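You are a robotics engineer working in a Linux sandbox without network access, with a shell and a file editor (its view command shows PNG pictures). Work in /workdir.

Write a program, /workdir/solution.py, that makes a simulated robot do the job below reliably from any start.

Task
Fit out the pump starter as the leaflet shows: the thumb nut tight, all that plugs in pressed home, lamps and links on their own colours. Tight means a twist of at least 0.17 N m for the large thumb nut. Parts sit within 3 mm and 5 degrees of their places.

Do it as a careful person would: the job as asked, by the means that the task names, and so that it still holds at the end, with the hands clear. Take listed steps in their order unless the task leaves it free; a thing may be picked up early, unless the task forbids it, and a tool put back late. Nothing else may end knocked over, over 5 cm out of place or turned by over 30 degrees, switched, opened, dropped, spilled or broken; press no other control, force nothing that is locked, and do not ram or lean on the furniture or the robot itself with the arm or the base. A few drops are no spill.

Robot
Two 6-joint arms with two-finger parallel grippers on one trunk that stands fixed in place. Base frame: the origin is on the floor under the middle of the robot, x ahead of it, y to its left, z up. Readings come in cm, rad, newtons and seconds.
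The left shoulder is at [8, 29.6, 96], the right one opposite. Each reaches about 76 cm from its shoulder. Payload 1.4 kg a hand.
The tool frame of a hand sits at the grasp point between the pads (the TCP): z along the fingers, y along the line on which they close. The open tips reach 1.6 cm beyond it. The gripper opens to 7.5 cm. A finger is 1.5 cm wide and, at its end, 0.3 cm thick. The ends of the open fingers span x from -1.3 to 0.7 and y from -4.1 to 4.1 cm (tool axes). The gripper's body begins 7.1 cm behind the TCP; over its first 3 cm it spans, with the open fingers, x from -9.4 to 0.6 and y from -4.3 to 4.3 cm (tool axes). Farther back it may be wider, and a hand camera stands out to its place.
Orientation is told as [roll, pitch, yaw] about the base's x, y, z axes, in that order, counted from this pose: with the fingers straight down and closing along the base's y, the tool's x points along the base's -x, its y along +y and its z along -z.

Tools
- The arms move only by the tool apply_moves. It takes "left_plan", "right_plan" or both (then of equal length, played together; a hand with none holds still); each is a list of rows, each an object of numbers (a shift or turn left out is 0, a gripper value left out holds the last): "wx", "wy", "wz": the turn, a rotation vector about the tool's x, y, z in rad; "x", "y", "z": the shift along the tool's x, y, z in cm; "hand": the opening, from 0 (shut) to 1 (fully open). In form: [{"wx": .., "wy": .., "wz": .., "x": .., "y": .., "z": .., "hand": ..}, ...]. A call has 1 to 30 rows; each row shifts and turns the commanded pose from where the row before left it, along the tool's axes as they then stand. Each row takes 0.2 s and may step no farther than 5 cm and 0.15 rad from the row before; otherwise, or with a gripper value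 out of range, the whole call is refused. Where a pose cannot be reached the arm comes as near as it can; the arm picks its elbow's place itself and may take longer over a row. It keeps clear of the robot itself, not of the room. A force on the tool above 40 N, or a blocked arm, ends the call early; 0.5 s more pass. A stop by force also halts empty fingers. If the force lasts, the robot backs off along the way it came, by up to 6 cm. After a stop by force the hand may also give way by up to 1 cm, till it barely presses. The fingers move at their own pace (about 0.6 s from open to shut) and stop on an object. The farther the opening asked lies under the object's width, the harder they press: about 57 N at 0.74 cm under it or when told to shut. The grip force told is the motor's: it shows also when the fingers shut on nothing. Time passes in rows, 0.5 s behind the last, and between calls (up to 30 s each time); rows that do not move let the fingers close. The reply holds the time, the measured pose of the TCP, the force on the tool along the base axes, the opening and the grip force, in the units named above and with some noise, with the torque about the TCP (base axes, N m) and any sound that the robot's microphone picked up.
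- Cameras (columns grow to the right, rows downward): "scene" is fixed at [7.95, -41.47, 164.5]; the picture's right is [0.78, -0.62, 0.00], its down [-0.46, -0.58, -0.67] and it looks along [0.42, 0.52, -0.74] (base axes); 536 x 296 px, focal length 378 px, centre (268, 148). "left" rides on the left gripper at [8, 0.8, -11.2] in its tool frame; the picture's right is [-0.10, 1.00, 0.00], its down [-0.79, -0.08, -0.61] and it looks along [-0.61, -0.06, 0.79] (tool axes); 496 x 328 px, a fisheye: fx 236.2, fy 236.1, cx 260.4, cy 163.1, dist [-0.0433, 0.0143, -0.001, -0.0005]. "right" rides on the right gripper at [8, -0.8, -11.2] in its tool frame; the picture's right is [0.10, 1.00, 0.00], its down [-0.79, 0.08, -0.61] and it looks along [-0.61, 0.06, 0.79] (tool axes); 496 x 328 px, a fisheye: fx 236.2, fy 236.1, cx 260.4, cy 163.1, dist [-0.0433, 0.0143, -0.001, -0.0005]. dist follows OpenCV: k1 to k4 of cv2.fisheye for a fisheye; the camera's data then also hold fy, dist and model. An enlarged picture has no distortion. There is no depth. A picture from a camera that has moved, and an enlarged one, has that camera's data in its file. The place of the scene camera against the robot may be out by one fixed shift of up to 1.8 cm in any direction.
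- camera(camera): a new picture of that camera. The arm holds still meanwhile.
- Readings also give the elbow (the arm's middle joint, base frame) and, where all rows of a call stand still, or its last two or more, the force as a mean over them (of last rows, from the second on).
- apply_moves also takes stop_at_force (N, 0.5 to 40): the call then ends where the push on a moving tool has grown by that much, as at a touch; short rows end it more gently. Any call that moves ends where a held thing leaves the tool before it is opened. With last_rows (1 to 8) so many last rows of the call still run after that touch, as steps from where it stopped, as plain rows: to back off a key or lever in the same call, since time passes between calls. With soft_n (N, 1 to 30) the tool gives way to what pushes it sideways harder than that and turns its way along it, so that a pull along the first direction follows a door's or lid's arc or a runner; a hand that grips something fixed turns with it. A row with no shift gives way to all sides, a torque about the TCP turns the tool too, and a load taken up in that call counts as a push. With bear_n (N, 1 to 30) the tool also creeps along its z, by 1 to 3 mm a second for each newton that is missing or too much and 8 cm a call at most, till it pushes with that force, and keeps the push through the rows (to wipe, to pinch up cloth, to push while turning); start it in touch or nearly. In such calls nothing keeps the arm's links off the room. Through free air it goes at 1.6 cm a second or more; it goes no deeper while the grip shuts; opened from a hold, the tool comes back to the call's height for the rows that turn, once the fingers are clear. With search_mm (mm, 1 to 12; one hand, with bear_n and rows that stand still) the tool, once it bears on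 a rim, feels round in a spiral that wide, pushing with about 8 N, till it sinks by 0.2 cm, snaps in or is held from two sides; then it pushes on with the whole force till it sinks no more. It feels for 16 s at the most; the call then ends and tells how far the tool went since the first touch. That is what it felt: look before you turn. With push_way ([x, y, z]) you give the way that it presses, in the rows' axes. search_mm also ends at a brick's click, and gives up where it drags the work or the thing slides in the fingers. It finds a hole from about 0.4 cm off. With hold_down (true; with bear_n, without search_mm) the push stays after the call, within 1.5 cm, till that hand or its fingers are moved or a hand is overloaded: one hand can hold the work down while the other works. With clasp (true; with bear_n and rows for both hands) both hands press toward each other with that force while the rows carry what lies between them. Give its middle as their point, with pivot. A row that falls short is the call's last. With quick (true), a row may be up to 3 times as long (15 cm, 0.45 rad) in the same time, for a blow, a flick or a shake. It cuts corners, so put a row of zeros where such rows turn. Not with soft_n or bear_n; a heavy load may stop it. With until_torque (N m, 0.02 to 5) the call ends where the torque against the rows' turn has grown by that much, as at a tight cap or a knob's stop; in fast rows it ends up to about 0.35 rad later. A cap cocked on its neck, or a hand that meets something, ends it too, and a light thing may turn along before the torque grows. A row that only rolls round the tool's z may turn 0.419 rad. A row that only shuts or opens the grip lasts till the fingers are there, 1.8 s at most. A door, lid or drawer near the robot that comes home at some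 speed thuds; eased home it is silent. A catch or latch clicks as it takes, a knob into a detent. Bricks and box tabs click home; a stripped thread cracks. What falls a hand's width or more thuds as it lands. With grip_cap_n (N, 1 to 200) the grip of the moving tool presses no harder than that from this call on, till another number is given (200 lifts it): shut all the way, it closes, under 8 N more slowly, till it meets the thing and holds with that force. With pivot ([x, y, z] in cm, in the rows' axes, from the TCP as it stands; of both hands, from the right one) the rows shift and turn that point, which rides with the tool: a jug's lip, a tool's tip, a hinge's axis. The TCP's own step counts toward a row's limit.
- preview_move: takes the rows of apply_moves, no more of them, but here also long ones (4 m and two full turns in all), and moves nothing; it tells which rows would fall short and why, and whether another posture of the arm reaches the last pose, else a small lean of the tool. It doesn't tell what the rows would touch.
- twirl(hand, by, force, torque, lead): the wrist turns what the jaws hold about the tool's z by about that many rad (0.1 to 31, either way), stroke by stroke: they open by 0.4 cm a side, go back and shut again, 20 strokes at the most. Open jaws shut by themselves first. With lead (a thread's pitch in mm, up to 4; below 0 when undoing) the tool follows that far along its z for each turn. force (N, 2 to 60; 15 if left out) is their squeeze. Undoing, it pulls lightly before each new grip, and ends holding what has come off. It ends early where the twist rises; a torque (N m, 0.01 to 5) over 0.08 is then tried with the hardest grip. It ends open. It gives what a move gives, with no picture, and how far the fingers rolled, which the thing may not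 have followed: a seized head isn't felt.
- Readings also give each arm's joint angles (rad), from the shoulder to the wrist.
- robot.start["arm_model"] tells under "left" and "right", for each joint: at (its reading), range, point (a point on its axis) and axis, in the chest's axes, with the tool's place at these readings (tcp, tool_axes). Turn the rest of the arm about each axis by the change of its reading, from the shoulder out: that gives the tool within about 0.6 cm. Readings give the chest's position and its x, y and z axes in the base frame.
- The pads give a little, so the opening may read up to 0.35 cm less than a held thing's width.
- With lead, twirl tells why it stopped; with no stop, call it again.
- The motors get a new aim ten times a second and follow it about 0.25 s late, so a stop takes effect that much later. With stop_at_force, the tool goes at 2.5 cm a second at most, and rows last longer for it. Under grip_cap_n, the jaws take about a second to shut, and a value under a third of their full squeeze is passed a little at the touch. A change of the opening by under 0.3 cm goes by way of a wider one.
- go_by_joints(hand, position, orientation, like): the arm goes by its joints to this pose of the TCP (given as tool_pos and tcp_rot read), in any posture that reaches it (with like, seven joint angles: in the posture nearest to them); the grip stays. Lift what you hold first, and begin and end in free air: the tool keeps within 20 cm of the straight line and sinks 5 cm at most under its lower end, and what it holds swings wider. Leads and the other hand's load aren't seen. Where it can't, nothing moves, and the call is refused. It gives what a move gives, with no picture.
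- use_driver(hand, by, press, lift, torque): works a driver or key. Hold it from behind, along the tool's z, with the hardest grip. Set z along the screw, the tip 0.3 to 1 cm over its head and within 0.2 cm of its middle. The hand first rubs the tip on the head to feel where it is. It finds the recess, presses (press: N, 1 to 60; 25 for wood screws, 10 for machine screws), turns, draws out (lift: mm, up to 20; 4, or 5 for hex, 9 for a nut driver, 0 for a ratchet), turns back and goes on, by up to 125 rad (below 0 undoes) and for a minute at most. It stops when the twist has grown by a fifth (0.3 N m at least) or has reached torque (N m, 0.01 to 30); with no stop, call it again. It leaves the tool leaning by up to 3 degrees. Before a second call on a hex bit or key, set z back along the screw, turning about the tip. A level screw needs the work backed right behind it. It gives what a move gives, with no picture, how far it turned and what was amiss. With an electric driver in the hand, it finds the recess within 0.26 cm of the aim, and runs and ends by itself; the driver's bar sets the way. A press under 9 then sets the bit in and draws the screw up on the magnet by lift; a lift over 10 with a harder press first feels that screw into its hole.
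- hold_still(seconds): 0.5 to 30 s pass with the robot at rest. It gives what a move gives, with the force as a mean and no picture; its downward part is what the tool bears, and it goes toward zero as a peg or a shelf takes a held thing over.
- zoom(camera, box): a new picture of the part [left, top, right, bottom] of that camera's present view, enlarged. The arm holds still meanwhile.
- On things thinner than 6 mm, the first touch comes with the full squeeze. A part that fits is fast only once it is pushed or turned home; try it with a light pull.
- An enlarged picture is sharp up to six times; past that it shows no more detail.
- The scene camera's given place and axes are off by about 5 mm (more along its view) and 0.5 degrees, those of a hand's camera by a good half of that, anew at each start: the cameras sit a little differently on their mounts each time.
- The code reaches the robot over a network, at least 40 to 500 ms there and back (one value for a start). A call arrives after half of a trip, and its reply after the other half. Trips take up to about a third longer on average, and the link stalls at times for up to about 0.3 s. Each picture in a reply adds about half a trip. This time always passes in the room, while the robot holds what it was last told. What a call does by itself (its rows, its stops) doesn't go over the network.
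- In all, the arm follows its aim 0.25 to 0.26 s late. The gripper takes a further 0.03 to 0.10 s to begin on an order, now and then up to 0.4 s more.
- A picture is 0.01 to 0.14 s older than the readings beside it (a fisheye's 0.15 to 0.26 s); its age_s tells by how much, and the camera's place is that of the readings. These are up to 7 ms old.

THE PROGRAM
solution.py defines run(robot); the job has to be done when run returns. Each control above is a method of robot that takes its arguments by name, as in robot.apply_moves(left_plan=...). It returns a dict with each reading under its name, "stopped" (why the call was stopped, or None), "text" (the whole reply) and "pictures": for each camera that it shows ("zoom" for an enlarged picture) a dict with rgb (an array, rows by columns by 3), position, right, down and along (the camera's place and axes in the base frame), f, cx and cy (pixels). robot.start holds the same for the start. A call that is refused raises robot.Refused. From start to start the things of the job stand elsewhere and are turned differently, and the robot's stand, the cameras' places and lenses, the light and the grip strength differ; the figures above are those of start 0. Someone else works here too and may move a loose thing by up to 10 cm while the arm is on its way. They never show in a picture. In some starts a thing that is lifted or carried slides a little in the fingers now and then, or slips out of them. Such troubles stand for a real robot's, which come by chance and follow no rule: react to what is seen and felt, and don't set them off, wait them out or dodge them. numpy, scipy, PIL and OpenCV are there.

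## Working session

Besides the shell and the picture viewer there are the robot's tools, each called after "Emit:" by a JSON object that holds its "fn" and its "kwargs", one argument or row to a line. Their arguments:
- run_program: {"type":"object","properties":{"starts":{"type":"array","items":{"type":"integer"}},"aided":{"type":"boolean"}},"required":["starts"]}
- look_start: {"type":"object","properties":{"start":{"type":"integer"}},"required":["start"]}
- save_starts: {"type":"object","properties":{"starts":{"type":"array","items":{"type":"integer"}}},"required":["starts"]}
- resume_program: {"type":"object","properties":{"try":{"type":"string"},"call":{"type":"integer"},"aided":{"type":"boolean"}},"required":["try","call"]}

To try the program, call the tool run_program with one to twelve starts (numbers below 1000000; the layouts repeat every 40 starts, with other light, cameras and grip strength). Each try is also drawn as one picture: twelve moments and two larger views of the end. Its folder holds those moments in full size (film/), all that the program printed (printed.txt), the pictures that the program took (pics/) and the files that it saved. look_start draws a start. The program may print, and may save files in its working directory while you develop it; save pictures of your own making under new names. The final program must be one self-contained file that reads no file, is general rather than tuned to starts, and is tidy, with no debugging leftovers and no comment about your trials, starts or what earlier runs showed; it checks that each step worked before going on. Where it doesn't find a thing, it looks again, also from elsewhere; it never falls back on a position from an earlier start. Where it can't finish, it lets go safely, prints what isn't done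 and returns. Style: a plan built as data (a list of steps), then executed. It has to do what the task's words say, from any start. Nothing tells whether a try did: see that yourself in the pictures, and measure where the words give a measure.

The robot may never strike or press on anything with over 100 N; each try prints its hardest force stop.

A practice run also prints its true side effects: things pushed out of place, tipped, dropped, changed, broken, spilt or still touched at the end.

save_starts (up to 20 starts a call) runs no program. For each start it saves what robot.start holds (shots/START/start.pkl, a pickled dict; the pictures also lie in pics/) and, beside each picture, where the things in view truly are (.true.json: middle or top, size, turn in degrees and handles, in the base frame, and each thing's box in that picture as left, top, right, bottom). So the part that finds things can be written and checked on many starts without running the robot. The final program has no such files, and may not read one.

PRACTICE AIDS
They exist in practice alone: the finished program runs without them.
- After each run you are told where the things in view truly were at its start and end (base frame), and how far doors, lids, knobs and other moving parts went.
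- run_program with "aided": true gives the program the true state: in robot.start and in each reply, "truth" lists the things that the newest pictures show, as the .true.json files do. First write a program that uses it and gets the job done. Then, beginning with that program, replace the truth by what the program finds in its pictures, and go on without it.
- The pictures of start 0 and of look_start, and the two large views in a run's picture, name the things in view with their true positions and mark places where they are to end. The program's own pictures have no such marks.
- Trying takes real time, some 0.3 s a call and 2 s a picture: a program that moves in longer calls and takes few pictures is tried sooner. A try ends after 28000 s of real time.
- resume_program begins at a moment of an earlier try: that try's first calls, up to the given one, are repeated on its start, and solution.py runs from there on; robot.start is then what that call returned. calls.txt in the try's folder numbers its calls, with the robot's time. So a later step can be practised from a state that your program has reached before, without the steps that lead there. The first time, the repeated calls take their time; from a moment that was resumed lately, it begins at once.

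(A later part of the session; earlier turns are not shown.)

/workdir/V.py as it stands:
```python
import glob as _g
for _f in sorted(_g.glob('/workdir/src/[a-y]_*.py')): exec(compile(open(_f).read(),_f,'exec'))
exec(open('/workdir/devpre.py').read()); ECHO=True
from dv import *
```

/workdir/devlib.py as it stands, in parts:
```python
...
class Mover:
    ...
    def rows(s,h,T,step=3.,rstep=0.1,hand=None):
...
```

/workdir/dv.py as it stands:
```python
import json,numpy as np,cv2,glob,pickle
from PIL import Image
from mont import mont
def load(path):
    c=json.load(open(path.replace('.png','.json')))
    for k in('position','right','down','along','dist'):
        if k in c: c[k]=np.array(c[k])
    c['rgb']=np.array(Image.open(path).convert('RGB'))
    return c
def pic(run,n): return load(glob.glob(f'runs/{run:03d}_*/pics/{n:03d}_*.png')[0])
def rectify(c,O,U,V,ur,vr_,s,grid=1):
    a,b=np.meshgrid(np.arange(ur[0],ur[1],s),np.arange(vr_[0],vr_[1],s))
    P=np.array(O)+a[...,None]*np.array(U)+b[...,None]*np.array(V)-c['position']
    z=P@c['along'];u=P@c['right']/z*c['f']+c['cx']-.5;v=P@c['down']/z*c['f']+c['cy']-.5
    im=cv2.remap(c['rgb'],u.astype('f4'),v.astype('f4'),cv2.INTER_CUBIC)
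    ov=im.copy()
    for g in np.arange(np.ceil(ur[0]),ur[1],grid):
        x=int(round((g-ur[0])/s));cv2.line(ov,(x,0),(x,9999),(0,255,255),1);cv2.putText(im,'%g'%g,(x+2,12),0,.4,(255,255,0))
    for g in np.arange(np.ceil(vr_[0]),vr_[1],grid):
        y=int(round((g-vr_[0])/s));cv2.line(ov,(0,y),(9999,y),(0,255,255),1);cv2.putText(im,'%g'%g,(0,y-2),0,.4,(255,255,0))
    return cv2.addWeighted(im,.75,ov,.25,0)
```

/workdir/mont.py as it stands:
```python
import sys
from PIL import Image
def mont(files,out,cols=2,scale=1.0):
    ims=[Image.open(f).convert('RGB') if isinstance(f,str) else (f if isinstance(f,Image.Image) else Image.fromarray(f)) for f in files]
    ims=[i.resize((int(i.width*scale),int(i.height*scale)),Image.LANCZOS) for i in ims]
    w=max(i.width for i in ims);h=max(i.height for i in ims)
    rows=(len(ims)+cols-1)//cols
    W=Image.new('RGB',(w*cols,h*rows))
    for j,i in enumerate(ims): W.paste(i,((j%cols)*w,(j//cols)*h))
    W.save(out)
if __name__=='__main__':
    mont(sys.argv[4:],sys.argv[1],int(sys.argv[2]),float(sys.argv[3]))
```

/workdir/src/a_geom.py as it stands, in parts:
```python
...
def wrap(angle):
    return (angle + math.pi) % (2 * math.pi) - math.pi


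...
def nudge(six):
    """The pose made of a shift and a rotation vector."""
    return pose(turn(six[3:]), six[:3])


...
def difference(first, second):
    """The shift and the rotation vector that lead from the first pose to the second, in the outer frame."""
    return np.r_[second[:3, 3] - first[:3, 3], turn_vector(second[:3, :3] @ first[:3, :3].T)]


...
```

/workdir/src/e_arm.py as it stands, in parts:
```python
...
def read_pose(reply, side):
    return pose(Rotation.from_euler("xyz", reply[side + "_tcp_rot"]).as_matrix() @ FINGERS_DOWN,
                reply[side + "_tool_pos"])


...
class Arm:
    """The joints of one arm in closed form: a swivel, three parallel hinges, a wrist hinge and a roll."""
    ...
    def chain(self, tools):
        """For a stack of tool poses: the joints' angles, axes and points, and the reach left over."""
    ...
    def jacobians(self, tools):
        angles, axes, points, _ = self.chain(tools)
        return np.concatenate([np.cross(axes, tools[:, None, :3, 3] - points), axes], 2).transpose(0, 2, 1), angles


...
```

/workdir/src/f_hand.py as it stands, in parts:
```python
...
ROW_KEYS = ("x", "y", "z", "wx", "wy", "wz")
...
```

```bash
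cd /workdir && cut -c1-260 runs/009_start1/lines.txt
```

```text
[0 0s] path right 1 0.55
[1 1s] path left 1 0.64
[4 5s] mount left 0.98 126 [-0.333 -0.091 -0.121  0.001 -0.     0.002]
[6 7s] mount left 0.91 186 [-0.384 -0.065 -0.182  0.002  0.003  0.001]
[8 17s] search left board [(0.81, 0.92, 183, [57.8, 8.8, 71.0]), (0.55, 0.92, 183, [63.0, 6.6, 65.0]), (0.54, 0.92, 184, [53.9, 10.4, 77.0])]
[8 19s] search left fuse block [(0.72, 0.76, 99, [48.0, 31.2, 73.4]), (0.58, 0.35, 38, [48.0, 31.2, 73.4]), (0.54, 0.18, 17, [41.8, 31.6, 73.4])]
[8 20s] search left lamp block []
[8 21s] search left strap rest [(1.05, 0.78, 38, [65.6, -17.3, 73.4]), (1.05, 0.84, 41, [65.6, -17.3, 73.4]), (0.71, 0.84, 41, [66.1, -15.7, 73.4]), (0.7, 0.78, 38, [66.8, -15.8, 73.4])]
[8 21s] search left start capacitor [(0.82, 0.81, 22, [61.6, 26.6, 73.4]), (0.51, 0.85, 23, [59.9, 26.6, 73.4])]
[8 22s] search left run capacitor [(0.81, 0.95, 20, [70.5, 24.7, 73.4]), (0.69, 0.67, 14, [68.8, 24.5, 73.4]), (0.6, 0.59, 13, [72.2, 24.9, 73.4]), (0.58, 0.55, 11, [67.1, 24.3, 73.4])]
[8 22s] search left thumb nut [(1.23, 1.0, 14, [57.5, -17.0, 73.4]), (0.76, 0.46, 6, [37.3, -4.5, 73.4]), (0.69, 0.29, 4, [45.3, -3.9, 73.4]), (0.53, 1.0, 14, [56.4, -15.7, 73.4])]
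[8 22s] path left 1 0.63
[9 29s] path right 1 0.84
[12 33s] mount right 0.95 130 [ 0.144  0.378 -0.467 -0.    -0.    -0.005]
[14 35s] mount right 0.93 194 [ 0.15   0.402 -0.475  0.001 -0.    -0.006]
[16 39s] search right board [(0.92, 0.96, 180, [62.7, 9.3, 73.4])]
[16 40s] search right lamp block [(0.98, 0.92, 109, [41.9, -11.0, 73.4]), (0.63, 0.5, 62, [41.9, -10.2, 73.4])]
[16 40s] path right 1 0.8
[17 43s] path left 1 0.65
[19 46s] track left board 0.95 162 [-1.139 -0.061 -0.194  0.014  0.015  0.001]
[19 46s] path left 1 0.65
[20 47s] path right 1 0.79
[22 50s] track right board 0.96 174 [ 0.096  0.175 -0.066  0.005  0.003  0.008]
[22 50s] board [59.806  6.633 73.408  0.     0.    -0.091]
[22 50s] fuse block [48.284 31.319 73.408  0.     0.    -0.011]
[22 50s] lamp block [ 41.926 -10.636  73.408   0.      0.      0.137]
[22 50s] strap rest [ 65.715 -17.247  73.408   0.      0.     -0.402]
[22 50s] start capacitor [61.373 26.637 73.408  0.     0.     0.161]
[22 50s] run capacitor [70.42  24.671 73.408  0.     0.     0.093]
[22 50s] thumb nut [ 57.378 -16.957  73.408   0.      0.     -0.812]
[22 51s] direct first relay 0.467
[22 51s] path right 1 0.73
[23 53s] path left 1 0.73
[26 58s] track left fuse block 0.92 262 [ 0.494 -0.317  0.54   0.008  0.006 -0.004]
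[26 58s] locate first relay 0.9 71 [ 0.012 -0.004 -0.003  0.003  0.002  0.003]
[32 63s] track left fuse block 0.92 348 [ 0.033 -0.198 -0.016  0.006  0.003 -0.005]
[32 63s] locate first relay 0.91 119 [-0.005 -0.003 -0.005  0.003  0.001 -0.004]
[39 68s] settled True
[40 69s] closed 2.61 2.73 50.7 [-0.03   0.001 -0.004  0.     0.004 -0.   ]
[41 70s] glide [-0.043 -0.053  0.006  0.002  0.002 -0.001] [ 1.6  0.3 -0.8]
[42 71s] glide [-0.129 -0.05   0.268  0.002  0.002 -0.001] [ 2.7  0.5 -2.4]
[43 72s] glide [-0.113  0.023  0.604  0.002 -0.    -0.   ] [ 0.2  0.6 -1.8]
[44 74s] glide [-0.227  0.047  0.822  0.002  0.004 -0.   ] [ 0.1  0.1 -1.9]
[45 75s] glide [-0.374  0.041  1.087  0.003  0.011 -0.001] [-1.6 -0.4 -1.6]
[47 77s] grip first relay 0.91 193 [-0.151  0.038  0.049 -0.011 -0.006  0.002] sd [0.024 0.01  0.017 0.003 0.005 0.009]
[47 77s] bring [0.327] [0]
[47 77s] path left 3 0.88
[51 86s] track left board 0.96 411 [ 1.396  0.403  0.747 -0.001 -0.    -0.001]
[52 87s] grip first relay 0.82 153 [-0.002  0.    -0.001  0.001 -0.     0.001] sd [0.025 0.013 0.016 0.004 0.006 0.01 ]
[55 91s] track left board 0.95 424 [ 0.193  0.244 -0.006  0.     0.002  0.004]
[56 93s] grip first relay 0.86 163 [-0.004 -0.01   0.011  0.004  0.001  0.003] sd [0.025 0.012 0.016 0.004 0.006 0.01 ]
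[57 94s] lined up True [-0.027 -0.031  1.053  0.004  0.001 -0.003]
[58 95s] glide [ 0.013  0.002  0.023 -0.    -0.002 -0.001] [-3.3  1.4 -0.2]
[59 96s] glide [ 0.015  0.012  0.014 -0.    -0.002 -0.001] [-3.3  0.5  0.4]
[60 97s] glide [ 0.035  0.007 -0.285  0.     0.002 -0.   ] [-3.4  0.2  0.2]
[61 98s] glide [ 0.088  0.006 -0.302  0.002 -0.002 -0.001] [-1.9  0.7  0.8]
[62 99s] glide [ 0.061  0.009 -0.321  0.002 -0.002 -0.001] [-1.3  0.7  2.4]
[62 99s] at [ 0.041 -0.015  0.733  0.007 -0.001 -0.004]
[63 101s] push [ 0.023  0.011  0.616  0.007 -0.002 -0.004] [-0.6 -1.1  4.1] [0.04, 0.03, -0.02]
[64 102s] push [ 0.014 -0.004  0.569  0.004 -0.002 -0.005] [ 1.9 -0.7  4.6] [0.06, 0.06, 0.02]
[65 103s] push [-0.02   0.012  0.47   0.004 -0.002 -0.005] [ 0.  -0.3  5.9] [0.0, 0.06, 0.0]
[66 104s] push [-0.01   0.014  0.394  0.004 -0.004 -0.005] [ 2.2 -1.3  7.5] [0.03, 0.11, 0.03]
[67 105s] push [-0.     0.021  0.37   0.004 -0.002 -0.006] [-2.7  0.1  8.8] [-0.04, 0.06, 0.05]
[68 106s] push [-0.01   0.012  0.36   0.004 -0.002 -0.006] [-4.7  1.7  7.3] [0.0, 0.06, 0.06]
[69 108s] push [-0.022 -0.004  0.327  0.006 -0.002 -0.005] [-3.5  1.4  9.8] [0.04, 0.14, 0.06]
[70 109s] push [-0.028  0.007  0.235  0.004 -0.004 -0.007] [-2.4  0.4 11.4] [0.04, 0.08, -0.01]
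[71 110s] push [-0.011 -0.005  0.224  0.004 -0.004 -0.007] [-5.4  1.3 12.4] [0.0, 0.13, 0.08]
[72 111s] push [-0.033 -0.044  0.214  0.004 -0.004 -0.007] [-6.2  1.3 12.5] [0.01, 0.13, 0.05]
[73 112s] push [-0.039 -0.019  0.129  0.003 -0.006 -0.007] [-4.6  1.6 14.3] [0.0, 0.18, 0.06]
[74 113s] SAID ['heard: snap']
[74 113s] push [-0.027 -0.005 -0.249  0.005 -0.004 -0.006] [-6.7  2.5 14.3] [-0.03, 0.19, 0.04]
[75 114s] push [ 0.005  0.034 -0.269  0.005 -0.004 -0.006] [-11.5   4.1  16. ] [-0.05, 0.11, 0.1]
[76 115s] push [-0.006  0.014 -0.279  0.005 -0.004 -0.006] [-9.6  3.  17. ] [-0.07, 0.14, 0.07]
[77 117s] grip first relay 0.93 146 [-0.041  0.001  0.014 -0.    -0.021 -0.003] sd [0.027 0.019 0.019 0.006 0.006 0.011]
[77 117s] at [-0.042 -0.019 -0.27   0.002 -0.025 -0.004]
[78 119s] back [ 0.127 -0.103 -0.099  0.003 -0.02  -0.004] [-4.6  2.5 -0.9]
[79 120s] opened [ 0.125 -0.128 -0.088  0.002 -0.02  -0.004]
[81 124s] track left board 0.95 585 [ 0.161 -0.121  0.06  -0.001 -0.001  0.002]
[81 124s] seated? 0.949 93 [ 0.04   0.015 -0.031  0.011 -0.021  0.01 ]
[81 125s] direct red lamp 0.699
[81 125s] path left 3 1.0
[84 131s] track left lamp block 0.94 296 [ 0.268 -0.304  0.269 -0.01   0.002 -0.008]
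[84 131s] locate red lamp 1.0 37 [ 0.006  0.011 -0.001 -0.001  0.001  0.   ]
[89 136s] track left lamp block 0.92 300 [-0.068 -0.06  -0.024 -0.007  0.003 -0.002]
[89 136s] locate red lamp 0.91 60 [-0.022  0.023 -0.001 -0.001 -0.001  0.001]
[101 145s] settled False
[102 146s] closed 1.56 1.54 50.5 [-0.069  0.044 -0.097  0.005  0.004 -0.   ]
[103 147s] glide [-0.09   0.014 -0.014  0.003  0.002 -0.001] [ 4.  -4.8 -0.9]
[104 149s] glide [-0.1    0.013 -0.014  0.003  0.002  0.001] [ 0.3  0.6 -1.7]
[105 150s] glide [-0.069  0.153  0.072  0.007  0.006  0.001] [-0.2 -1.5 -0.8]
[106 151s] glide [-0.123  0.224  0.596  0.009  0.008  0.001] [ 0.   0.2 -2. ]
[107 153s] glide [-0.113  0.091  1.065  0.005  0.003  0.   ] [ 1.   0.6 -0.8]
[109 156s] grip red lamp 0.8 71 [-0.373  0.039  0.041 -0.005 -0.067 -0.003] sd [0.03  0.057 0.04  0.015 0.01  0.025]
[109 156s] bring [0.356] [4]
[109 156s] path left 3 0.8
[113 164s] track left board 0.89 443 [ 0.202  0.17  -0.064  0.005 -0.003  0.003]
[114 165s] grip red lamp 0.72 65 [-0.01  -0.002  0.004  0.002 -0.017 -0.003] sd [0.027 0.052 0.036 0.016 0.01  0.024]
[121 173s] track left board 0.93 438 [-0.004 -0.031 -0.021  0.002 -0.002  0.   ]
[122 174s] grip red lamp 0.76 68 [ 0.014 -0.003 -0.014  0.001  0.003 -0.001] sd [0.031 0.057 0.04  0.014 0.01  0.024]
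[133 185s] lined up True [-0.013  0.004  1.081  0.005  0.002  0.001]
[134 186s] glide [ 0.006  0.051  0.001  0.    -0.     0.   ] [ 2.1 -0.4 -0.4]
[135 187s] glide [-0.004  0.051 -0.009  0.    -0.     0.   ] [ 3.5 -2.2  0.1]
[136 187s] glide [ 0.001  0.041 -0.032  0.     0.002 -0.   ] [-1.9  1.8  0. ]
[137 188s] glide [ 0.141 -0.017  0.049 -0.004 -0.006 -0.001] [ 1.6 -0.6  0.4]
[138 189s] glide [ 0.223 -0.052 -0.085 -0.007 -0.011 -0.   ] [ 3.2 -1.3  1. ]
[138 189s] at [ 0.235 -0.063  1.004 -0.001 -0.01   0.001]
[139 192s] bear 10 [ 0.134 -0.057  0.693 -0.001 -0.01   0.001] [-0.96 -0.16  7.52] [-0.04, -0.02, -0.01]
[140 193s] grip red lamp 0.79 65 [-0.095  0.016  0.092 -0.    -0.06  -0.003] sd [0.03  0.057 0.047 0.017 0.01  0.025]
[140 193s] at [ 0.161 -0.063  0.657 -0.029 -0.063  0.002]
[141 197s] SAID ['heard: snap']
[141 197s] bear 20 [ 0.17  -0.023 -0.216 -0.026 -0.058  0.002] [-8.03  3.17 13.85] [-0.05, 0.12, 0.0]
[142 198s] grip red lamp 0.72 51 [-0.008  0.007 -0.035 -0.    -0.032 -0.001] sd [0.034 0.061 0.044 0.028 0.017 0.025]
[142 198s] at [ 0.017  0.013 -0.176 -0.04  -0.087  0.002]
[143 201s] bear 30 [ 0.157 -0.058 -0.311 -0.038 -0.085  0.003] [-17.74   7.43  25.49] [-0.15, 0.05, -0.02]
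[144 203s] grip red lamp 0.67 41 [-0.03  -0.005  0.027  0.001 -0.012 -0.   ] sd [0.037 0.066 0.044 0.032 0.019 0.025]
[144 203s] at [ 0.075 -0.065 -0.328 -0.044 -0.095  0.001]
[145 204s] opened [ 1.398 -0.746 -2.068 -0.066 -0.136 -0.   ]
[147 207s] track left board 0.84 380 [-0.041  0.058 -0.166  0.001  0.006 -0.001]
[147 207s] seated? 0.823 65 [-0.006  0.001 -0.035 -0.009 -0.031  0.005]
[147 208s] direct first fuse carrier 1.481
[147 208s] path left 3 1.1
[150 213s] track left fuse block 0.92 192 [-0.538  0.273 -0.111  0.007  0.001  0.005]
[150 214s] locate first fuse carrier 0.88 50 [-0.044 -0.012 -0.002  0.    -0.     0.001]
[156 218s] track left fuse block 0.91 225 [ 0.024 -0.151 -0.023  0.004 -0.001 -0.002]
[156 218s] locate first fuse carrier 0.92 85 [-0.003 -0.008 -0.015 -0.001  0.001 -0.001]
[160 221s] settled True
[161 222s] closed 1.51 1.61 50.9 [-0.    -0.012  0.008  0.002 -0.     0.001]
[162 223s] glide [-0.001 -0.012  0.021  0.002 -0.002  0.001] [ 2.3  0.  -1.4]
[163 224s] glide [-0.076  0.014  0.046  0.002  0.003  0.001] [ 1.9 -0.8 -2.2]
[164 225s] glide [-0.253 -0.017  0.304  0.003  0.01   0.001] [ 1.6  0.8 -1.8]
[165 227s] glide [-0.276  0.058  0.633  0.002  0.01   0.002] [ 1.4  0.2 -2.4]
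[166 228s] glide [-0.336  0.041  0.989  0.     0.012  0.001] [ 1.6 -0.2 -1.5]
[168 231s] grip first fuse carrier 0.78 120 [-0.098 -0.007  0.139 -0.001 -0.004 -0.003] sd [0.044 0.009 0.01  0.004 0.007 0.005]
[168 231s] bring [0.773] [0]
[168 231s] path left 3 1.21
[172 240s] track left board 0.86 378 [ 0.142 -0.154  0.12   0.005 -0.003  0.001]
[173 241s] grip first fuse carrier 0.88 136 [ 0.024  0.003 -0.026  0.001  0.005  0.004] sd [0.039 0.007 0.006 0.005 0.004 0.003]
[181 249s] track left board 0.81 356 [ 0.028 -0.     0.026  0.003 -0.003  0.002]
[182 250s] grip first fuse carrier 0.85 122 [ 0.004 -0.003 -0.001  0.001  0.001 -0.003] sd [0.054 0.006 0.006 0.005 0.005 0.003]
[189 257s] lined up True [-0.015  0.015  0.96  -0.001 -0.001 -0.001]
[190 258s] glide [ 0.021  0.019 -0.01   0.    -0.    -0.   ] [ 0.5 -0.4 -0.1]
[191 259s] glide [ 0.023  0.03  -0.096 -0.001 -0.003  0.   ] [ 1.5 -0.5  1. ]
[192 259s] glide [-0.    -0.009 -0.134 -0.001 -0.005 -0.001] [ 0.8 -0.1  1.2]
[193 260s] glide [ 0.011  0.002 -0.196 -0.003 -0.004  0.005] [-3.8  1.8  1.5]
[194 261s] glide [ 0.034 -0.05  -0.256 -0.003 -0.005  0.004] [-4.4  1.5  1.7]
[194 261s] at [ 0.034 -0.041  0.708 -0.004 -0.006  0.003]
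[195 264s] bear 10 [ 0.217  0.086  0.552  0.012 -0.017  0.005] [-9.65  4.8   7.56] [-0.03, 0.26, -0.09]
[196 266s] grip first fuse carrier 0.84 116 [ 0.015 -0.001 -0.019  0.001 -0.    -0.001] sd [0.069 0.007 0.006 0.005 0.005 0.003]
[196 266s] at [ 0.086  0.078  0.514  0.01  -0.017  0.005]
[197 269s] bear 20 [ 0.34   0.011  0.361  0.052 -0.041  0.011] [-17.58   6.77  15.81] [0.04, 0.19, -0.06]
[198 271s] grip first fuse carrier 0.68 95 [ 0.001  0.07  -0.168 -0.023  0.011 -0.002] sd [0.08  0.012 0.011 0.007 0.008 0.005]
[198 271s] at [ 0.063  0.065  0.435  0.065 -0.032  0.029]
[199 274s] STOPPED stopped in row 10 (left hand): the force on the tool passed its limit at 40 N (the readings are from after the stop); the commanded pose is now the measured one
[199 274s] SAID ['stops so far: 1, the hardest at 40 N', 'stopped in row 10 (left hand): the force on the tool passed its limit at 40 N (the readings are from after the stop); the commanded pose is now the measured one']
[199 274s] bear 30 [ 0.84   0.173  0.388  0.129 -0.08   0.039] [-25.58   8.63  22.88] [-0.14, -0.11, -0.27]
[200 276s] grip first fuse carrier 0.57 78 [-0.014  0.107 -0.333 -0.035 -0.001 -0.006] sd [0.111 0.007 0.01  0.01  0.011 0.005]
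[200 276s] at [ 0.437  0.175  0.571  0.143 -0.084  0.069]
[201 277s] SAID ['stops so far: 1, the hardest at 40 N']
[201 277s] opened [ 0.477  0.104  0.435  0.13  -0.079  0.069]
[202 278s] SAID ['stops so far: 1, the hardest at 40 N']
[203 280s] track left board 0.77 365 [ 0.032  0.131  0.003 -0.001 -0.003  0.007]
[203 280s] seated? 0.577 56 [ 0.079 -0.086  0.495  0.065  0.05  -0.009]
```

```bash
cd /workdir && cat > t_stiff.py <<'E'
from V import *
import sys
L=pickle.load(open(sys.argv[1]+'/log.pkl','rb'));st=L[0][2];side='left';A=Arm(st,side);cmd=read_pose(st,side);rows=[]
for i,(n,a,r) in enumerate(L[:139]):
    if n=='apply_moves' and side+'_plan' in a:
        for row in a[side+'_plan']: cmd=cmd@nudge(np.array([row.get(k,0) for k in ROW_KEYS]))
        T=read_pose(r,side);J,q=A.jacobians(T[None]);qc=A.chain(cmd[None])[0][0]
        W=np.r_[np.array(r[side+'_force'])/100,r[side+'_torque']];tau=J[0].T@W
        rows.append(np.r_[i,wrap(qc-q[0]),-tau])
        if 55<i<80: print(i,(1000*wrap(qc-q[0])).round(0),-tau.round(2),r[side+'_force'],difference(T,cmd))
R=np.array(rows)
for j in range(6):
    k=np.polyfit(R[:,1+j],R[:,7+j],1);print(j,k,np.std(R[:,7+j]-np.polyval(k,R[:,1+j])),np.std(R[:,7+j]))
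print(L[139][2]['text'])
E
OMP_NUM_THREADS=1 python t_stiff.py runs/009_start1; ls runs/009_start1 | tr '\n' ' '
```

```text
57 [  2.  16. -20.   3.   5.   3.] [ 0.08 -1.62 -2.17 -1.84  0.01 -0.02] [-7.3, 2.3, -0.8] [ 0.177 -0.041 -0.276 -0.003  0.001 -0.003]
58 [  2.  20. -23.   4.   5.   2.] [-0.15 -0.74 -1.05 -0.93  0.05 -0.04] [-3.3, 1.4, -0.2] [ 0.168 -0.041 -0.446 -0.003  0.003 -0.002]
59 [  1.  23. -21.  -1.   5.   2.] [ 0.31 -0.32 -0.74 -0.79 -0.08  0.02] [-3.3, 0.5, 0.4] [ 0.163 -0.052 -0.654 -0.003  0.003 -0.002]
60 [  1.  14.  -3. -13.   4.   2.] [ 0.46 -0.48 -0.84 -0.83 -0.09  0.04] [-3.4, 0.2, 0.2] [ 0.128 -0.058 -0.637 -0.003  0.    -0.002]
61 [  1.  16.   1. -16.   7.   0.] [-0.05  0.06 -0.33 -0.5   0.06 -0.02] [-1.9, 0.7, 0.8] [ 0.061 -0.064 -0.834 -0.006  0.004 -0.001]
62 [  2.  19.   6. -22.   8.  -0.] [-0.13  1.02  0.29 -0.28  0.06 -0.03] [-1.3, 0.7, 2.4] [ 0.052 -0.072 -1.084 -0.007  0.005 -0.001]
63 [  1.  26.   1. -25.   8.  -0.] [ 0.71  2.15  1.12  0.1  -0.13  0.01] [-0.6, -1.1, 4.1] [ 0.08  -0.094 -1.364 -0.006  0.006 -0.001]
64 [  1.  32.   4. -32.   5.  -1.] [-0.    2.74  1.81  0.61  0.1   0.01] [1.9, -0.7, 4.6] [ 0.088 -0.087 -1.714 -0.004  0.005  0.   ]
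65 [  1.  39.   3. -38.   5.  -1.] [ 0.16  3.15  1.71  0.23  0.01 -0.  ] [0.0, -0.3, 5.9] [ 0.126 -0.098 -2.014 -0.004  0.005  0.   ]
66 [  1.  46.   0. -41.   6.  -1.] [0.25 4.35 2.77 0.82 0.02 0.04] [2.2, -1.3, 7.5] [ 0.124 -0.1   -2.334 -0.003  0.007  0.   ]
67 [  0.  46.  16. -58.   5.  -3.] [ 0.4   4.28  1.88 -0.27 -0.05  0.05] [-2.7, 0.1, 8.8] [ 0.101 -0.111 -2.714 -0.004  0.005  0.001]
68 [  1.  51.  21. -68.   5.  -2.] [-0.09  3.06  0.78 -0.93  0.11 -0.02] [-4.7, 1.7, 7.3] [ 0.108 -0.103 -3.104 -0.004  0.005  0.001]
69 [  2.  56.  28. -80.   7.  -0.] [-0.15  4.52  1.75 -0.62  0.18 -0.03] [-3.5, 1.4, 9.8] [ 0.116 -0.084 -3.474 -0.006  0.006 -0.001]
70 [  1.  67.  16. -77.   5.  -3.] [ 0.24  5.66  2.64 -0.15  0.1  -0.06] [-2.4, 0.4, 11.4] [ 0.134 -0.096 -3.774 -0.003  0.007  0.002]
71 [  1.  71.  24. -89.   5.  -3.] [ 0.23  5.65  2.07 -0.89  0.07  0.01] [-5.4, 1.3, 12.4] [ 0.111 -0.088 -4.164 -0.003  0.007  0.002]
72 [  2.  78.  27. -98.   5.  -2.] [ 0.42  5.57  1.9  -1.07  0.02 -0.02] [-6.2, 1.3, 12.5] [ 0.128 -0.049 -4.554 -0.003  0.007  0.002]
73 [  2.  89.  16. -97.   6.  -3.] [-0.05  6.73  2.75 -0.69  0.16 -0.03] [-4.6, 1.6, 14.3] [ 0.145 -0.071 -4.864 -0.003  0.009  0.002]
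74 [   2.   86.   23. -104.    7.   -2.] [-0.12  6.32  2.11 -1.25  0.16 -0.07] [-6.7, 2.5, 14.3] [ 0.122 -0.082 -4.894 -0.005  0.008  0.001]
75 [   1.   92.   27. -113.    7.   -3.] [-0.14  6.45  1.33 -2.3   0.2  -0.06] [-11.5, 4.1, 16.0] [ 0.089 -0.124 -5.274 -0.005  0.008  0.001]
76 [   1.   99.   28. -122.    7.   -3.] [ 0.12  7.34  2.19 -1.76  0.11 -0.04] [-9.6, 3.0, 17.0] [ 0.096 -0.106 -5.664 -0.005  0.008  0.001]
78 [ 2.  2.  5. -7.  6. -1.] [-0.53 -1.42 -1.68 -1.34  0.25 -0.08] [-4.6, 2.5, -0.9] [-0.005  0.01  -0.254 -0.006  0.003  0.001]
79 [ 2.  3.  5. -6.  4. -2.] [ 0.   -1.03 -1.31 -1.08  0.02 -0.06] [-4.0, 1.4, -0.5] [-0.005  0.03  -0.264 -0.004  0.002  0.002]
0 [23.031  0.021] 0.25238339550309463 0.2595940067628785
1 [70.536 -0.43 ] 0.863786870808744 1.8598926570294663
2 [40.239  0.332] 0.8826887517999579 1.032841875822844
3 [ 8.564 -0.177] 0.5720762895047957 0.6251284502179446
4 [3.414 0.022] 0.08607994241963231 0.08928470370490704
5 [ 5.026 -0.004] 0.03731303451543413 0.04040725632292411
clock: 163.8
left_tool_pos: [58.11, 6.93, 78.97]
left_tcp_rot: [0.06, -0.484, -0.471]
left_force: [-1.9, 0.1, 9.7]
left_mean force: [-0.96, -0.16, 7.52]
left_torque: [-0.04, -0.02, -0.01]
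left_width: 1.47
left_grip_force: 51.2
left_joint angles: [0.431, 1.077, 0.0, 0.986, 0.593, 1.613, -0.035]
left_elbow: [29.01, 19.44, 108.38]
right_tool_pos: [31.16, -31.22, 101.58]
right_tcp_rot: [-0.021, -0.22, 0.073]
right_force: [-1.3, 0.6, 0.5]
right_mean force: [0.03, 0.04, 0.04]
right_torque: [0.0, -0.03, -0.01]
right_width: 7.51
right_grip_force: 0.1
right_joint angles: [-0.031, -0.105, 0.0, 1.766, 1.258, 1.569, -0.103]
right_elbow: [5.03, -30.24, 122.32]
left joints allow a turn about the tool's z of: [2.094, -2.094]
chest position: [-0.03, -0.0, 96.01]
chest axes: [[1.0, 0.0, 0.0003], [0.0, 1.0, 0.0], [-0.0003, 0.0, 1.0]]
calls.txt film film.png fit_0008_board.jpg fit_0008_fuse_block.jpg fit_0008_run_capacitor.jpg fit_0008_start_capacitor.jpg fit_0008_strap_rest.jpg fit_0008_thumb_nut.jpg fit_0016_board.jpg fit_0016_lamp_block.jpg fit_0019_board.jpg fit_0022_board.jpg fit_0026_fuse_block.jpg fit_0032_fuse_block.jpg fit_0047_grip.jpg fit_0051_board.jpg fit_0052_grip.jpg fit_0055_board.jpg fit_0056_grip.jpg fit_0077_grip.jpg fit_0081_board.jpg fit_0084_lamp_block.jpg fit_0089_lamp_block.jpg fit_0109_grip.jpg fit_0113_board.jpg fit_0114_grip.jpg fit_0121_board.jpg fit_0122_grip.jpg fit_0140_grip.jpg fit_0142_grip.jpg fit_0144_grip.jpg fit_0147_board.jpg fit_0150_fuse_block.jpg fit_0156_fuse_block.jpg fit_0168_grip.jpg fit_0172_board.jpg fit_0173_grip.jpg fit_0181_board.jpg fit_0182_grip.jpg fit_0196_grip.jpg fit_0198_grip.jpg fit_0200_grip.jpg fit_0203_board.jpg lines.txt log.pkl pics printed.txt solution.py 
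```

```bash
cd /workdir && cat > t_stiff2.py <<'E'
from V import *
import sys
L=pickle.load(open(sys.argv[1]+'/log.pkl','rb'));st=L[0][2];side='left';A=Arm(st,side);cmd=read_pose(st,side);last=A.chain(cmd[None])[0][0];lastc=last
for i,(n,a,r) in enumerate(L[:139]):
    if n=='apply_moves' and side+'_plan' in a:
        for row in a[side+'_plan']: cmd=cmd@nudge(np.array([row.get(k,0) for k in ROW_KEYS]))
        T=read_pose(r,side);q=A.chain(T[None])[0][0];qc=A.chain(cmd[None])[0][0]
        if not 62<i<78: print(i,' | '.join(f'{1000*wrap(qc-lastc)[j]:4.0f} {1000*wrap(q-last)[j]:4.0f} {1000*wrap(qc-q)[j]:3.0f}' for j in range(6)))
        last=q;lastc=qc
E
OMP_NUM_THREADS=1 python t_stiff2.py runs/009_start1 | sed -n '8,200p'; cd runs/009_start1; python ../../mont.py ../../v/a.png 4 0.62 fit_0032_fuse_block.jpg fit_0047_grip.jpg fit_0055_board.jpg fit_0109_grip.jpg fit_0122_grip.jpg fit_0144_grip.jpg fit_0168_grip.jpg fit_0181_board.jpg fit_0182_grip.jpg fit_0200_grip.jpg fit_0203_board.jpg fit_0147_board.jpg
```

```text
24   -2    8   0 |  631  620   4 |  221  226   1 | -1083 -1074 -13 |   -4    0   2 |   21   34  -1
25    0    1  -1 |    0   -1   5 |    0    1  -0 |    0   -1 -11 |    0   -0   2 |    0   -1  -0
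27    0   -2   1 |    0    0   4 |    0    1  -1 |    0   -3  -8 |    0    0   2 |    0    0  -0
28  -10   -3  -7 |   22   25   1 |  -31  -34   1 |   12    4   0 |  -10   -0  -8 |   -9   -1  -8
29   -6   -5  -7 |    1   -1   4 |   -3    1  -2 |    6    2   5 |   -7   -6  -9 |   -6  -10  -4
30   -4   -3  -8 |   45   37  11 |   16    8   6 |  -54  -41  -9 |   -5   -7  -7 |    1   -1  -2
31   -1   -3  -6 |   16   14  13 |   10   17  -1 |  -23  -31  -1 |    1   -0  -5 |    1   -1  -0
33   -2   -1  -8 |   12   18   7 |   -7   -3  -5 |   -3    3  -7 |   -1    2  -8 |    3    5  -2
34   -3   -5  -5 |   -2    0   5 |   -2    0  -8 |   -5   -9  -3 |   -2   -3  -7 |    0   -2  -0
35    1    1  -6 |   -2    1   2 |   -2   -5  -5 |    1    3  -5 |    0    3  -9 |    1    2  -1
36   -0   -1  -5 |   -2   -1   1 |    1    1  -5 |   -1   -6  -0 |   -1   -2  -9 |   -0   -1  -0
37    0   -2  -3 |   -2    1  -1 |    0   -2  -3 |    2    3  -1 |   -0   -3  -6 |    0    0  -0
38    1    0  -1 |   -2    0  -4 |    1    0  -2 |    1    0  -0 |    1    0  -5 |    0    0   0
39    1    2  -2 |   -2   -1  -5 |    1    2  -2 |    1   -3   3 |    1   -0  -3 |    0   -1   1
40    0   -0  -2 |    0    1  -6 |    0   -3   1 |    0    6  -3 |    0    0  -3 |    0   -0   1
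41   -0   -2   0 |   -8   -1 -12 |   -1    3  -2 |    7   -3   7 |   -0   -2  -1 |   -0   -0   2
42    1   -0   1 |  -10  -10 -13 |   -3    1  -7 |   12    8  11 |    1   -0  -0 |    0   -0   2
43    1    2   0 |   -9  -10 -12 |   -5   -2 -10 |   13    9  15 |    1    0   0 |    0    1   1
44    0    0   0 |   -7   -7 -12 |   -6   -2 -15 |   13   13  16 |    1    0   1 |   -0    0   1
45    0   -0   1 |   -7   -7 -12 |   -6   -4 -16 |   12   19   9 |    1    0   1 |   -0    0  -0
46    1    2  -0 |  -42  -39 -15 |  -29  -37  -8 |   60   65   4 |    1    1   1 |   -1   -1   0
48 -308 -305  -3 |  701  666  20 | -1264 -1259 -14 |  587  582   9 |  -90  -84  -5 | -221 -219  -2
49   -4   -4  -3 |   21   30  11 |   28   27 -13 |  -19  -11   1 |   -0    1  -6 |   -4    0  -6
50   -1    0  -4 |   -3   -3  11 |    2    6 -16 |   -6  -12   7 |   -1   -0  -7 |   -3   -7  -2
53   16   10   2 |   81   69  22 | -145 -130 -31 |   59   53  13 |    6    1  -1 |   18    7   9
54    4    5   1 |    9   12  19 |  -11  -18 -24 |    4   10   6 |    4    0   3 |    8   11   7
57    4    4   2 |    9   13  16 |  -12  -16 -20 |    2    5   3 |    2   -0   5 |   -0    4   3
58    0   -0   2 |    1   -4  20 |    4    7 -23 |   -5   -5   4 |    0   -0   5 |    0    1   2
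59    0    0   1 |    3   -0  23 |    3    1 -21 |   -5   -1  -1 |    0    0   5 |   -0    0   2
60   -0    0   1 |    3   12  14 |    4  -14  -3 |   -7    5 -13 |    0    1   4 |   -1   -1   2
61   -0   -1   1 |   -1   -3  16 |   11    7   1 |  -11   -8 -16 |   -0   -3   7 |   -0    1   0
62    0   -0   2 |    0   -2  19 |   10    5   6 |   -9   -3 -22 |    1   -0   8 |   -1   -0  -0
78    1   -0   2 |  -76   21   2 |  -73  -50   5 |  149   34  -7 |    0    1   6 |    1   -1  -1
79    0    0   2 |    0   -1   3 |    0    1   5 |    0   -1  -6 |    0    2   4 |    0    0  -2
80    2    2   1 |   -7   32 -37 | -145 -150   9 |  152  150  -4 |    0    2   3 |    1    1  -2
82 -397 -393  -3 | -267 -326  22 |  622  656 -25 | -583 -595   8 |  172  172   3 |  382  376   3
83    0   -0  -3 |    0    2  20 |    0   -7 -18 |    0    6   2 |    0    1   2 |    0    2   2
85    0    1  -3 |    0   -1  21 |    0    2 -20 |    0   -2   4 |    0    1   2 |    0    2  -0
86   -3   -3  -3 |   63   69  15 |  -39  -41 -17 |    5    5   4 |   16   14   4 |    2    0   2
87    0   -0  -2 |   24   22  18 |   15    1  -3 |  -39  -29  -6 |    4   -0   8 |    2    1   3
88    1    0  -2 |    9   14  12 |   15    3   9 |  -19  -11 -14 |    3    4   7 |    1    2   2
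90    1    2  -3 |    3    1  14 |    9   15   3 |  -13  -19  -7 |    3    9   2 |   -0    0   2
91   -1   -2  -2 |   -1   -1  14 |    5   14  -6 |   -3  -10  -0 |   -3   -2   1 |   -1   -2   3
92    0    0  -2 |   -1    0  13 |   -3   -0  -9 |    3    0   2 |   -2    0  -1 |    0    0   3
93   -0    1  -4 |   -1    1  12 |   -3   -1 -11 |    3   -0   5 |   -2    1  -4 |    0    1   2
94   -1   -3  -2 |   -1   -1  12 |   -2    1 -14 |    3   -1   8 |   -2   -7   1 |   -1   -1   2
95    1    0  -1 |   -0    2  10 |   -3   -3 -14 |    3    4   7 |    2   -0   4 |   -0    0   2
96    1   -0  -0 |   -1   -0   9 |   -1   -0 -15 |    1    0   8 |    2   -0   6 |   -0   -0   2
97    1   -1   1 |   -1   -1   8 |   -1    2 -18 |    1   -2  10 |    2    9  -2 |   -0    0   1
98    1    4  -2 |   -1    2   6 |   -2   -4 -16 |    2    2  10 |   -3    2  -7 |   -0    2  -1
99   -1   -4   1 |   -2   -2   6 |    0   -1 -15 |    0    4   6 |   -4   -8  -3 |   -1   -3   0
100    1    1   2 |   -1   -1   6 |    1   -1 -13 |   -2   -3   8 |    0    1  -4 |    0    0   1
101    1    3  -0 |   -0   -1   7 |    2    6 -17 |   -0   -3  11 |   -0    1  -6 |    0    2  -1
102    0   -0   0 |    0    3   3 |    0   -5 -12 |    0    8   3 |    0   -0  -5 |    0    0  -1
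103    0   -1   1 |   -6   -3   0 |   -0    3 -15 |    4   -2   9 |    0   -1  -5 |   -0   -0  -1
104    0   -0   2 |   -7   -0  -6 |   -2    1 -18 |    7   -0  17 |    0   -1  -3 |   -0   -2   1
105    1    2   0 |   -8   -1 -13 |   -4   -4 -18 |   10   10  17 |    1    1  -4 |    1    2  -1
106   -0    0  -0 |   -9  -10 -12 |   -3   -3 -18 |    9   16   9 |    0    0  -4 |   -0   -0  -1
107   -0   -2   1 |   -7   -9 -10 |   -3   -1 -20 |    5    3  11 |    0   -1  -3 |   -0   -0  -1
108    1    0   1 |  -28  -26 -12 |  -23  -27 -17 |   46   49   8 |    1   -1  -1 |    0   -1   0
110  324  326   0 |   58   35  11 | -169 -173 -13 |  177  179   6 |  -76  -73  -4 | -129 -121  -8
111    0    1  -0 |   20   12  19 |   20   15  -8 |  -16  -15   5 |   -6   -1  -9 |   -1   -4  -5
112   -0   -0  -0 |    9    7  20 |    5   11 -14 |   -3   -3   5 |   -5   -7  -7 |    2    0  -3
115    3    2   1 |   48   40  28 |  -48  -18 -43 |   11    2  14 |   -3   -2  -9 |    7    4   0
116    0    0   1 |    5   13  21 |  -16  -36 -23 |    5   12   7 |   -1   -0  -9 |    3   -1   4
117    0    0   1 |   -4    1  16 |    8   -2 -12 |   -3    2   2 |   -1   -1  -9 |    3    2   5
118    0    2  -1 |   -4   -1  13 |   10    2  -5 |   -5   -1  -1 |   -0    1 -10 |    2    2   5
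119   -1   -1  -1 |   -3   -3  13 |    8   14 -11 |   -4   -8   3 |   -1   -2  -9 |    1    3   3
120   -1   -1  -1 |   -2    0  11 |   -0   -0 -11 |    1   -0   5 |    0   -0  -8 |   -1   -1   3
123   -1    0  -2 |    1    0  12 |   -1    0 -12 |   -2    0   2 |   -1    0  -9 |   -0    0   3
124   -1   -0  -3 |   -2   -1  11 |    5   11 -18 |   -5  -10   7 |   -1   -1  -9 |   -0    2   1
125   -1   -1  -2 |   -1    0  10 |   -1   -0 -18 |   -0   -0   7 |   -0   -0  -9 |   -1   -1   1
126   -0    0  -3 |   -2    1   7 |   -1   -4 -15 |    0    5   2 |   -0   -0  -9 |   -0   -0   1
127   -0   -0  -3 |   -3   -2   6 |    2    6 -19 |   -3  -10   9 |    0    4 -13 |   -0   -0   1
128   -0    0  -4 |   -1    1   5 |   -2   -2 -19 |    3    1  11 |   -2   -0 -14 |    0   -1   2
129   -0    1  -5 |   -2   -1   4 |   -1    1 -21 |    2   -0  13 |   -2    0 -17 |    0    1   2
130   -1   -2  -4 |   -1   -1   3 |   -1    1 -22 |    2    0  16 |   -2   -0 -18 |    0   -1   2
131    0   -1  -3 |   -1    1   1 |   -2   -1 -23 |    2   -0  18 |   -2   -3 -17 |    0    1   2
132    1    1  -3 |   -1    1  -1 |   -1   -3 -21 |    3    3  18 |    0   -1 -16 |   -0   -1   3
133    0   -1  -2 |   -2    0  -4 |    1   -9 -11 |    1   12   7 |    0   -4 -12 |    1    1   2
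134    0    1  -2 |    2   -1  -1 |    2    2 -11 |   -4   -1   4 |    0    0 -13 |    0    1   1
135   -0   -0  -3 |    3   -0   3 |    2    1 -10 |   -5   -1  -1 |   -0   -0 -13 |   -0   -0   1
136   -0    0  -3 |    4    3   4 |    3   -6  -1 |   -7    5 -13 |   -0    1 -14 |   -0    0   1
137   -0    0  -4 |    4   -4  11 |    6    7  -2 |  -10  -12 -11 |   -1    0 -15 |   -0    0   0
138   -0   -0  -4 |    6   -1  18 |    4    9  -7 |   -7  -14  -4 |   -1   -1 -15 |   -0   -0   0
```

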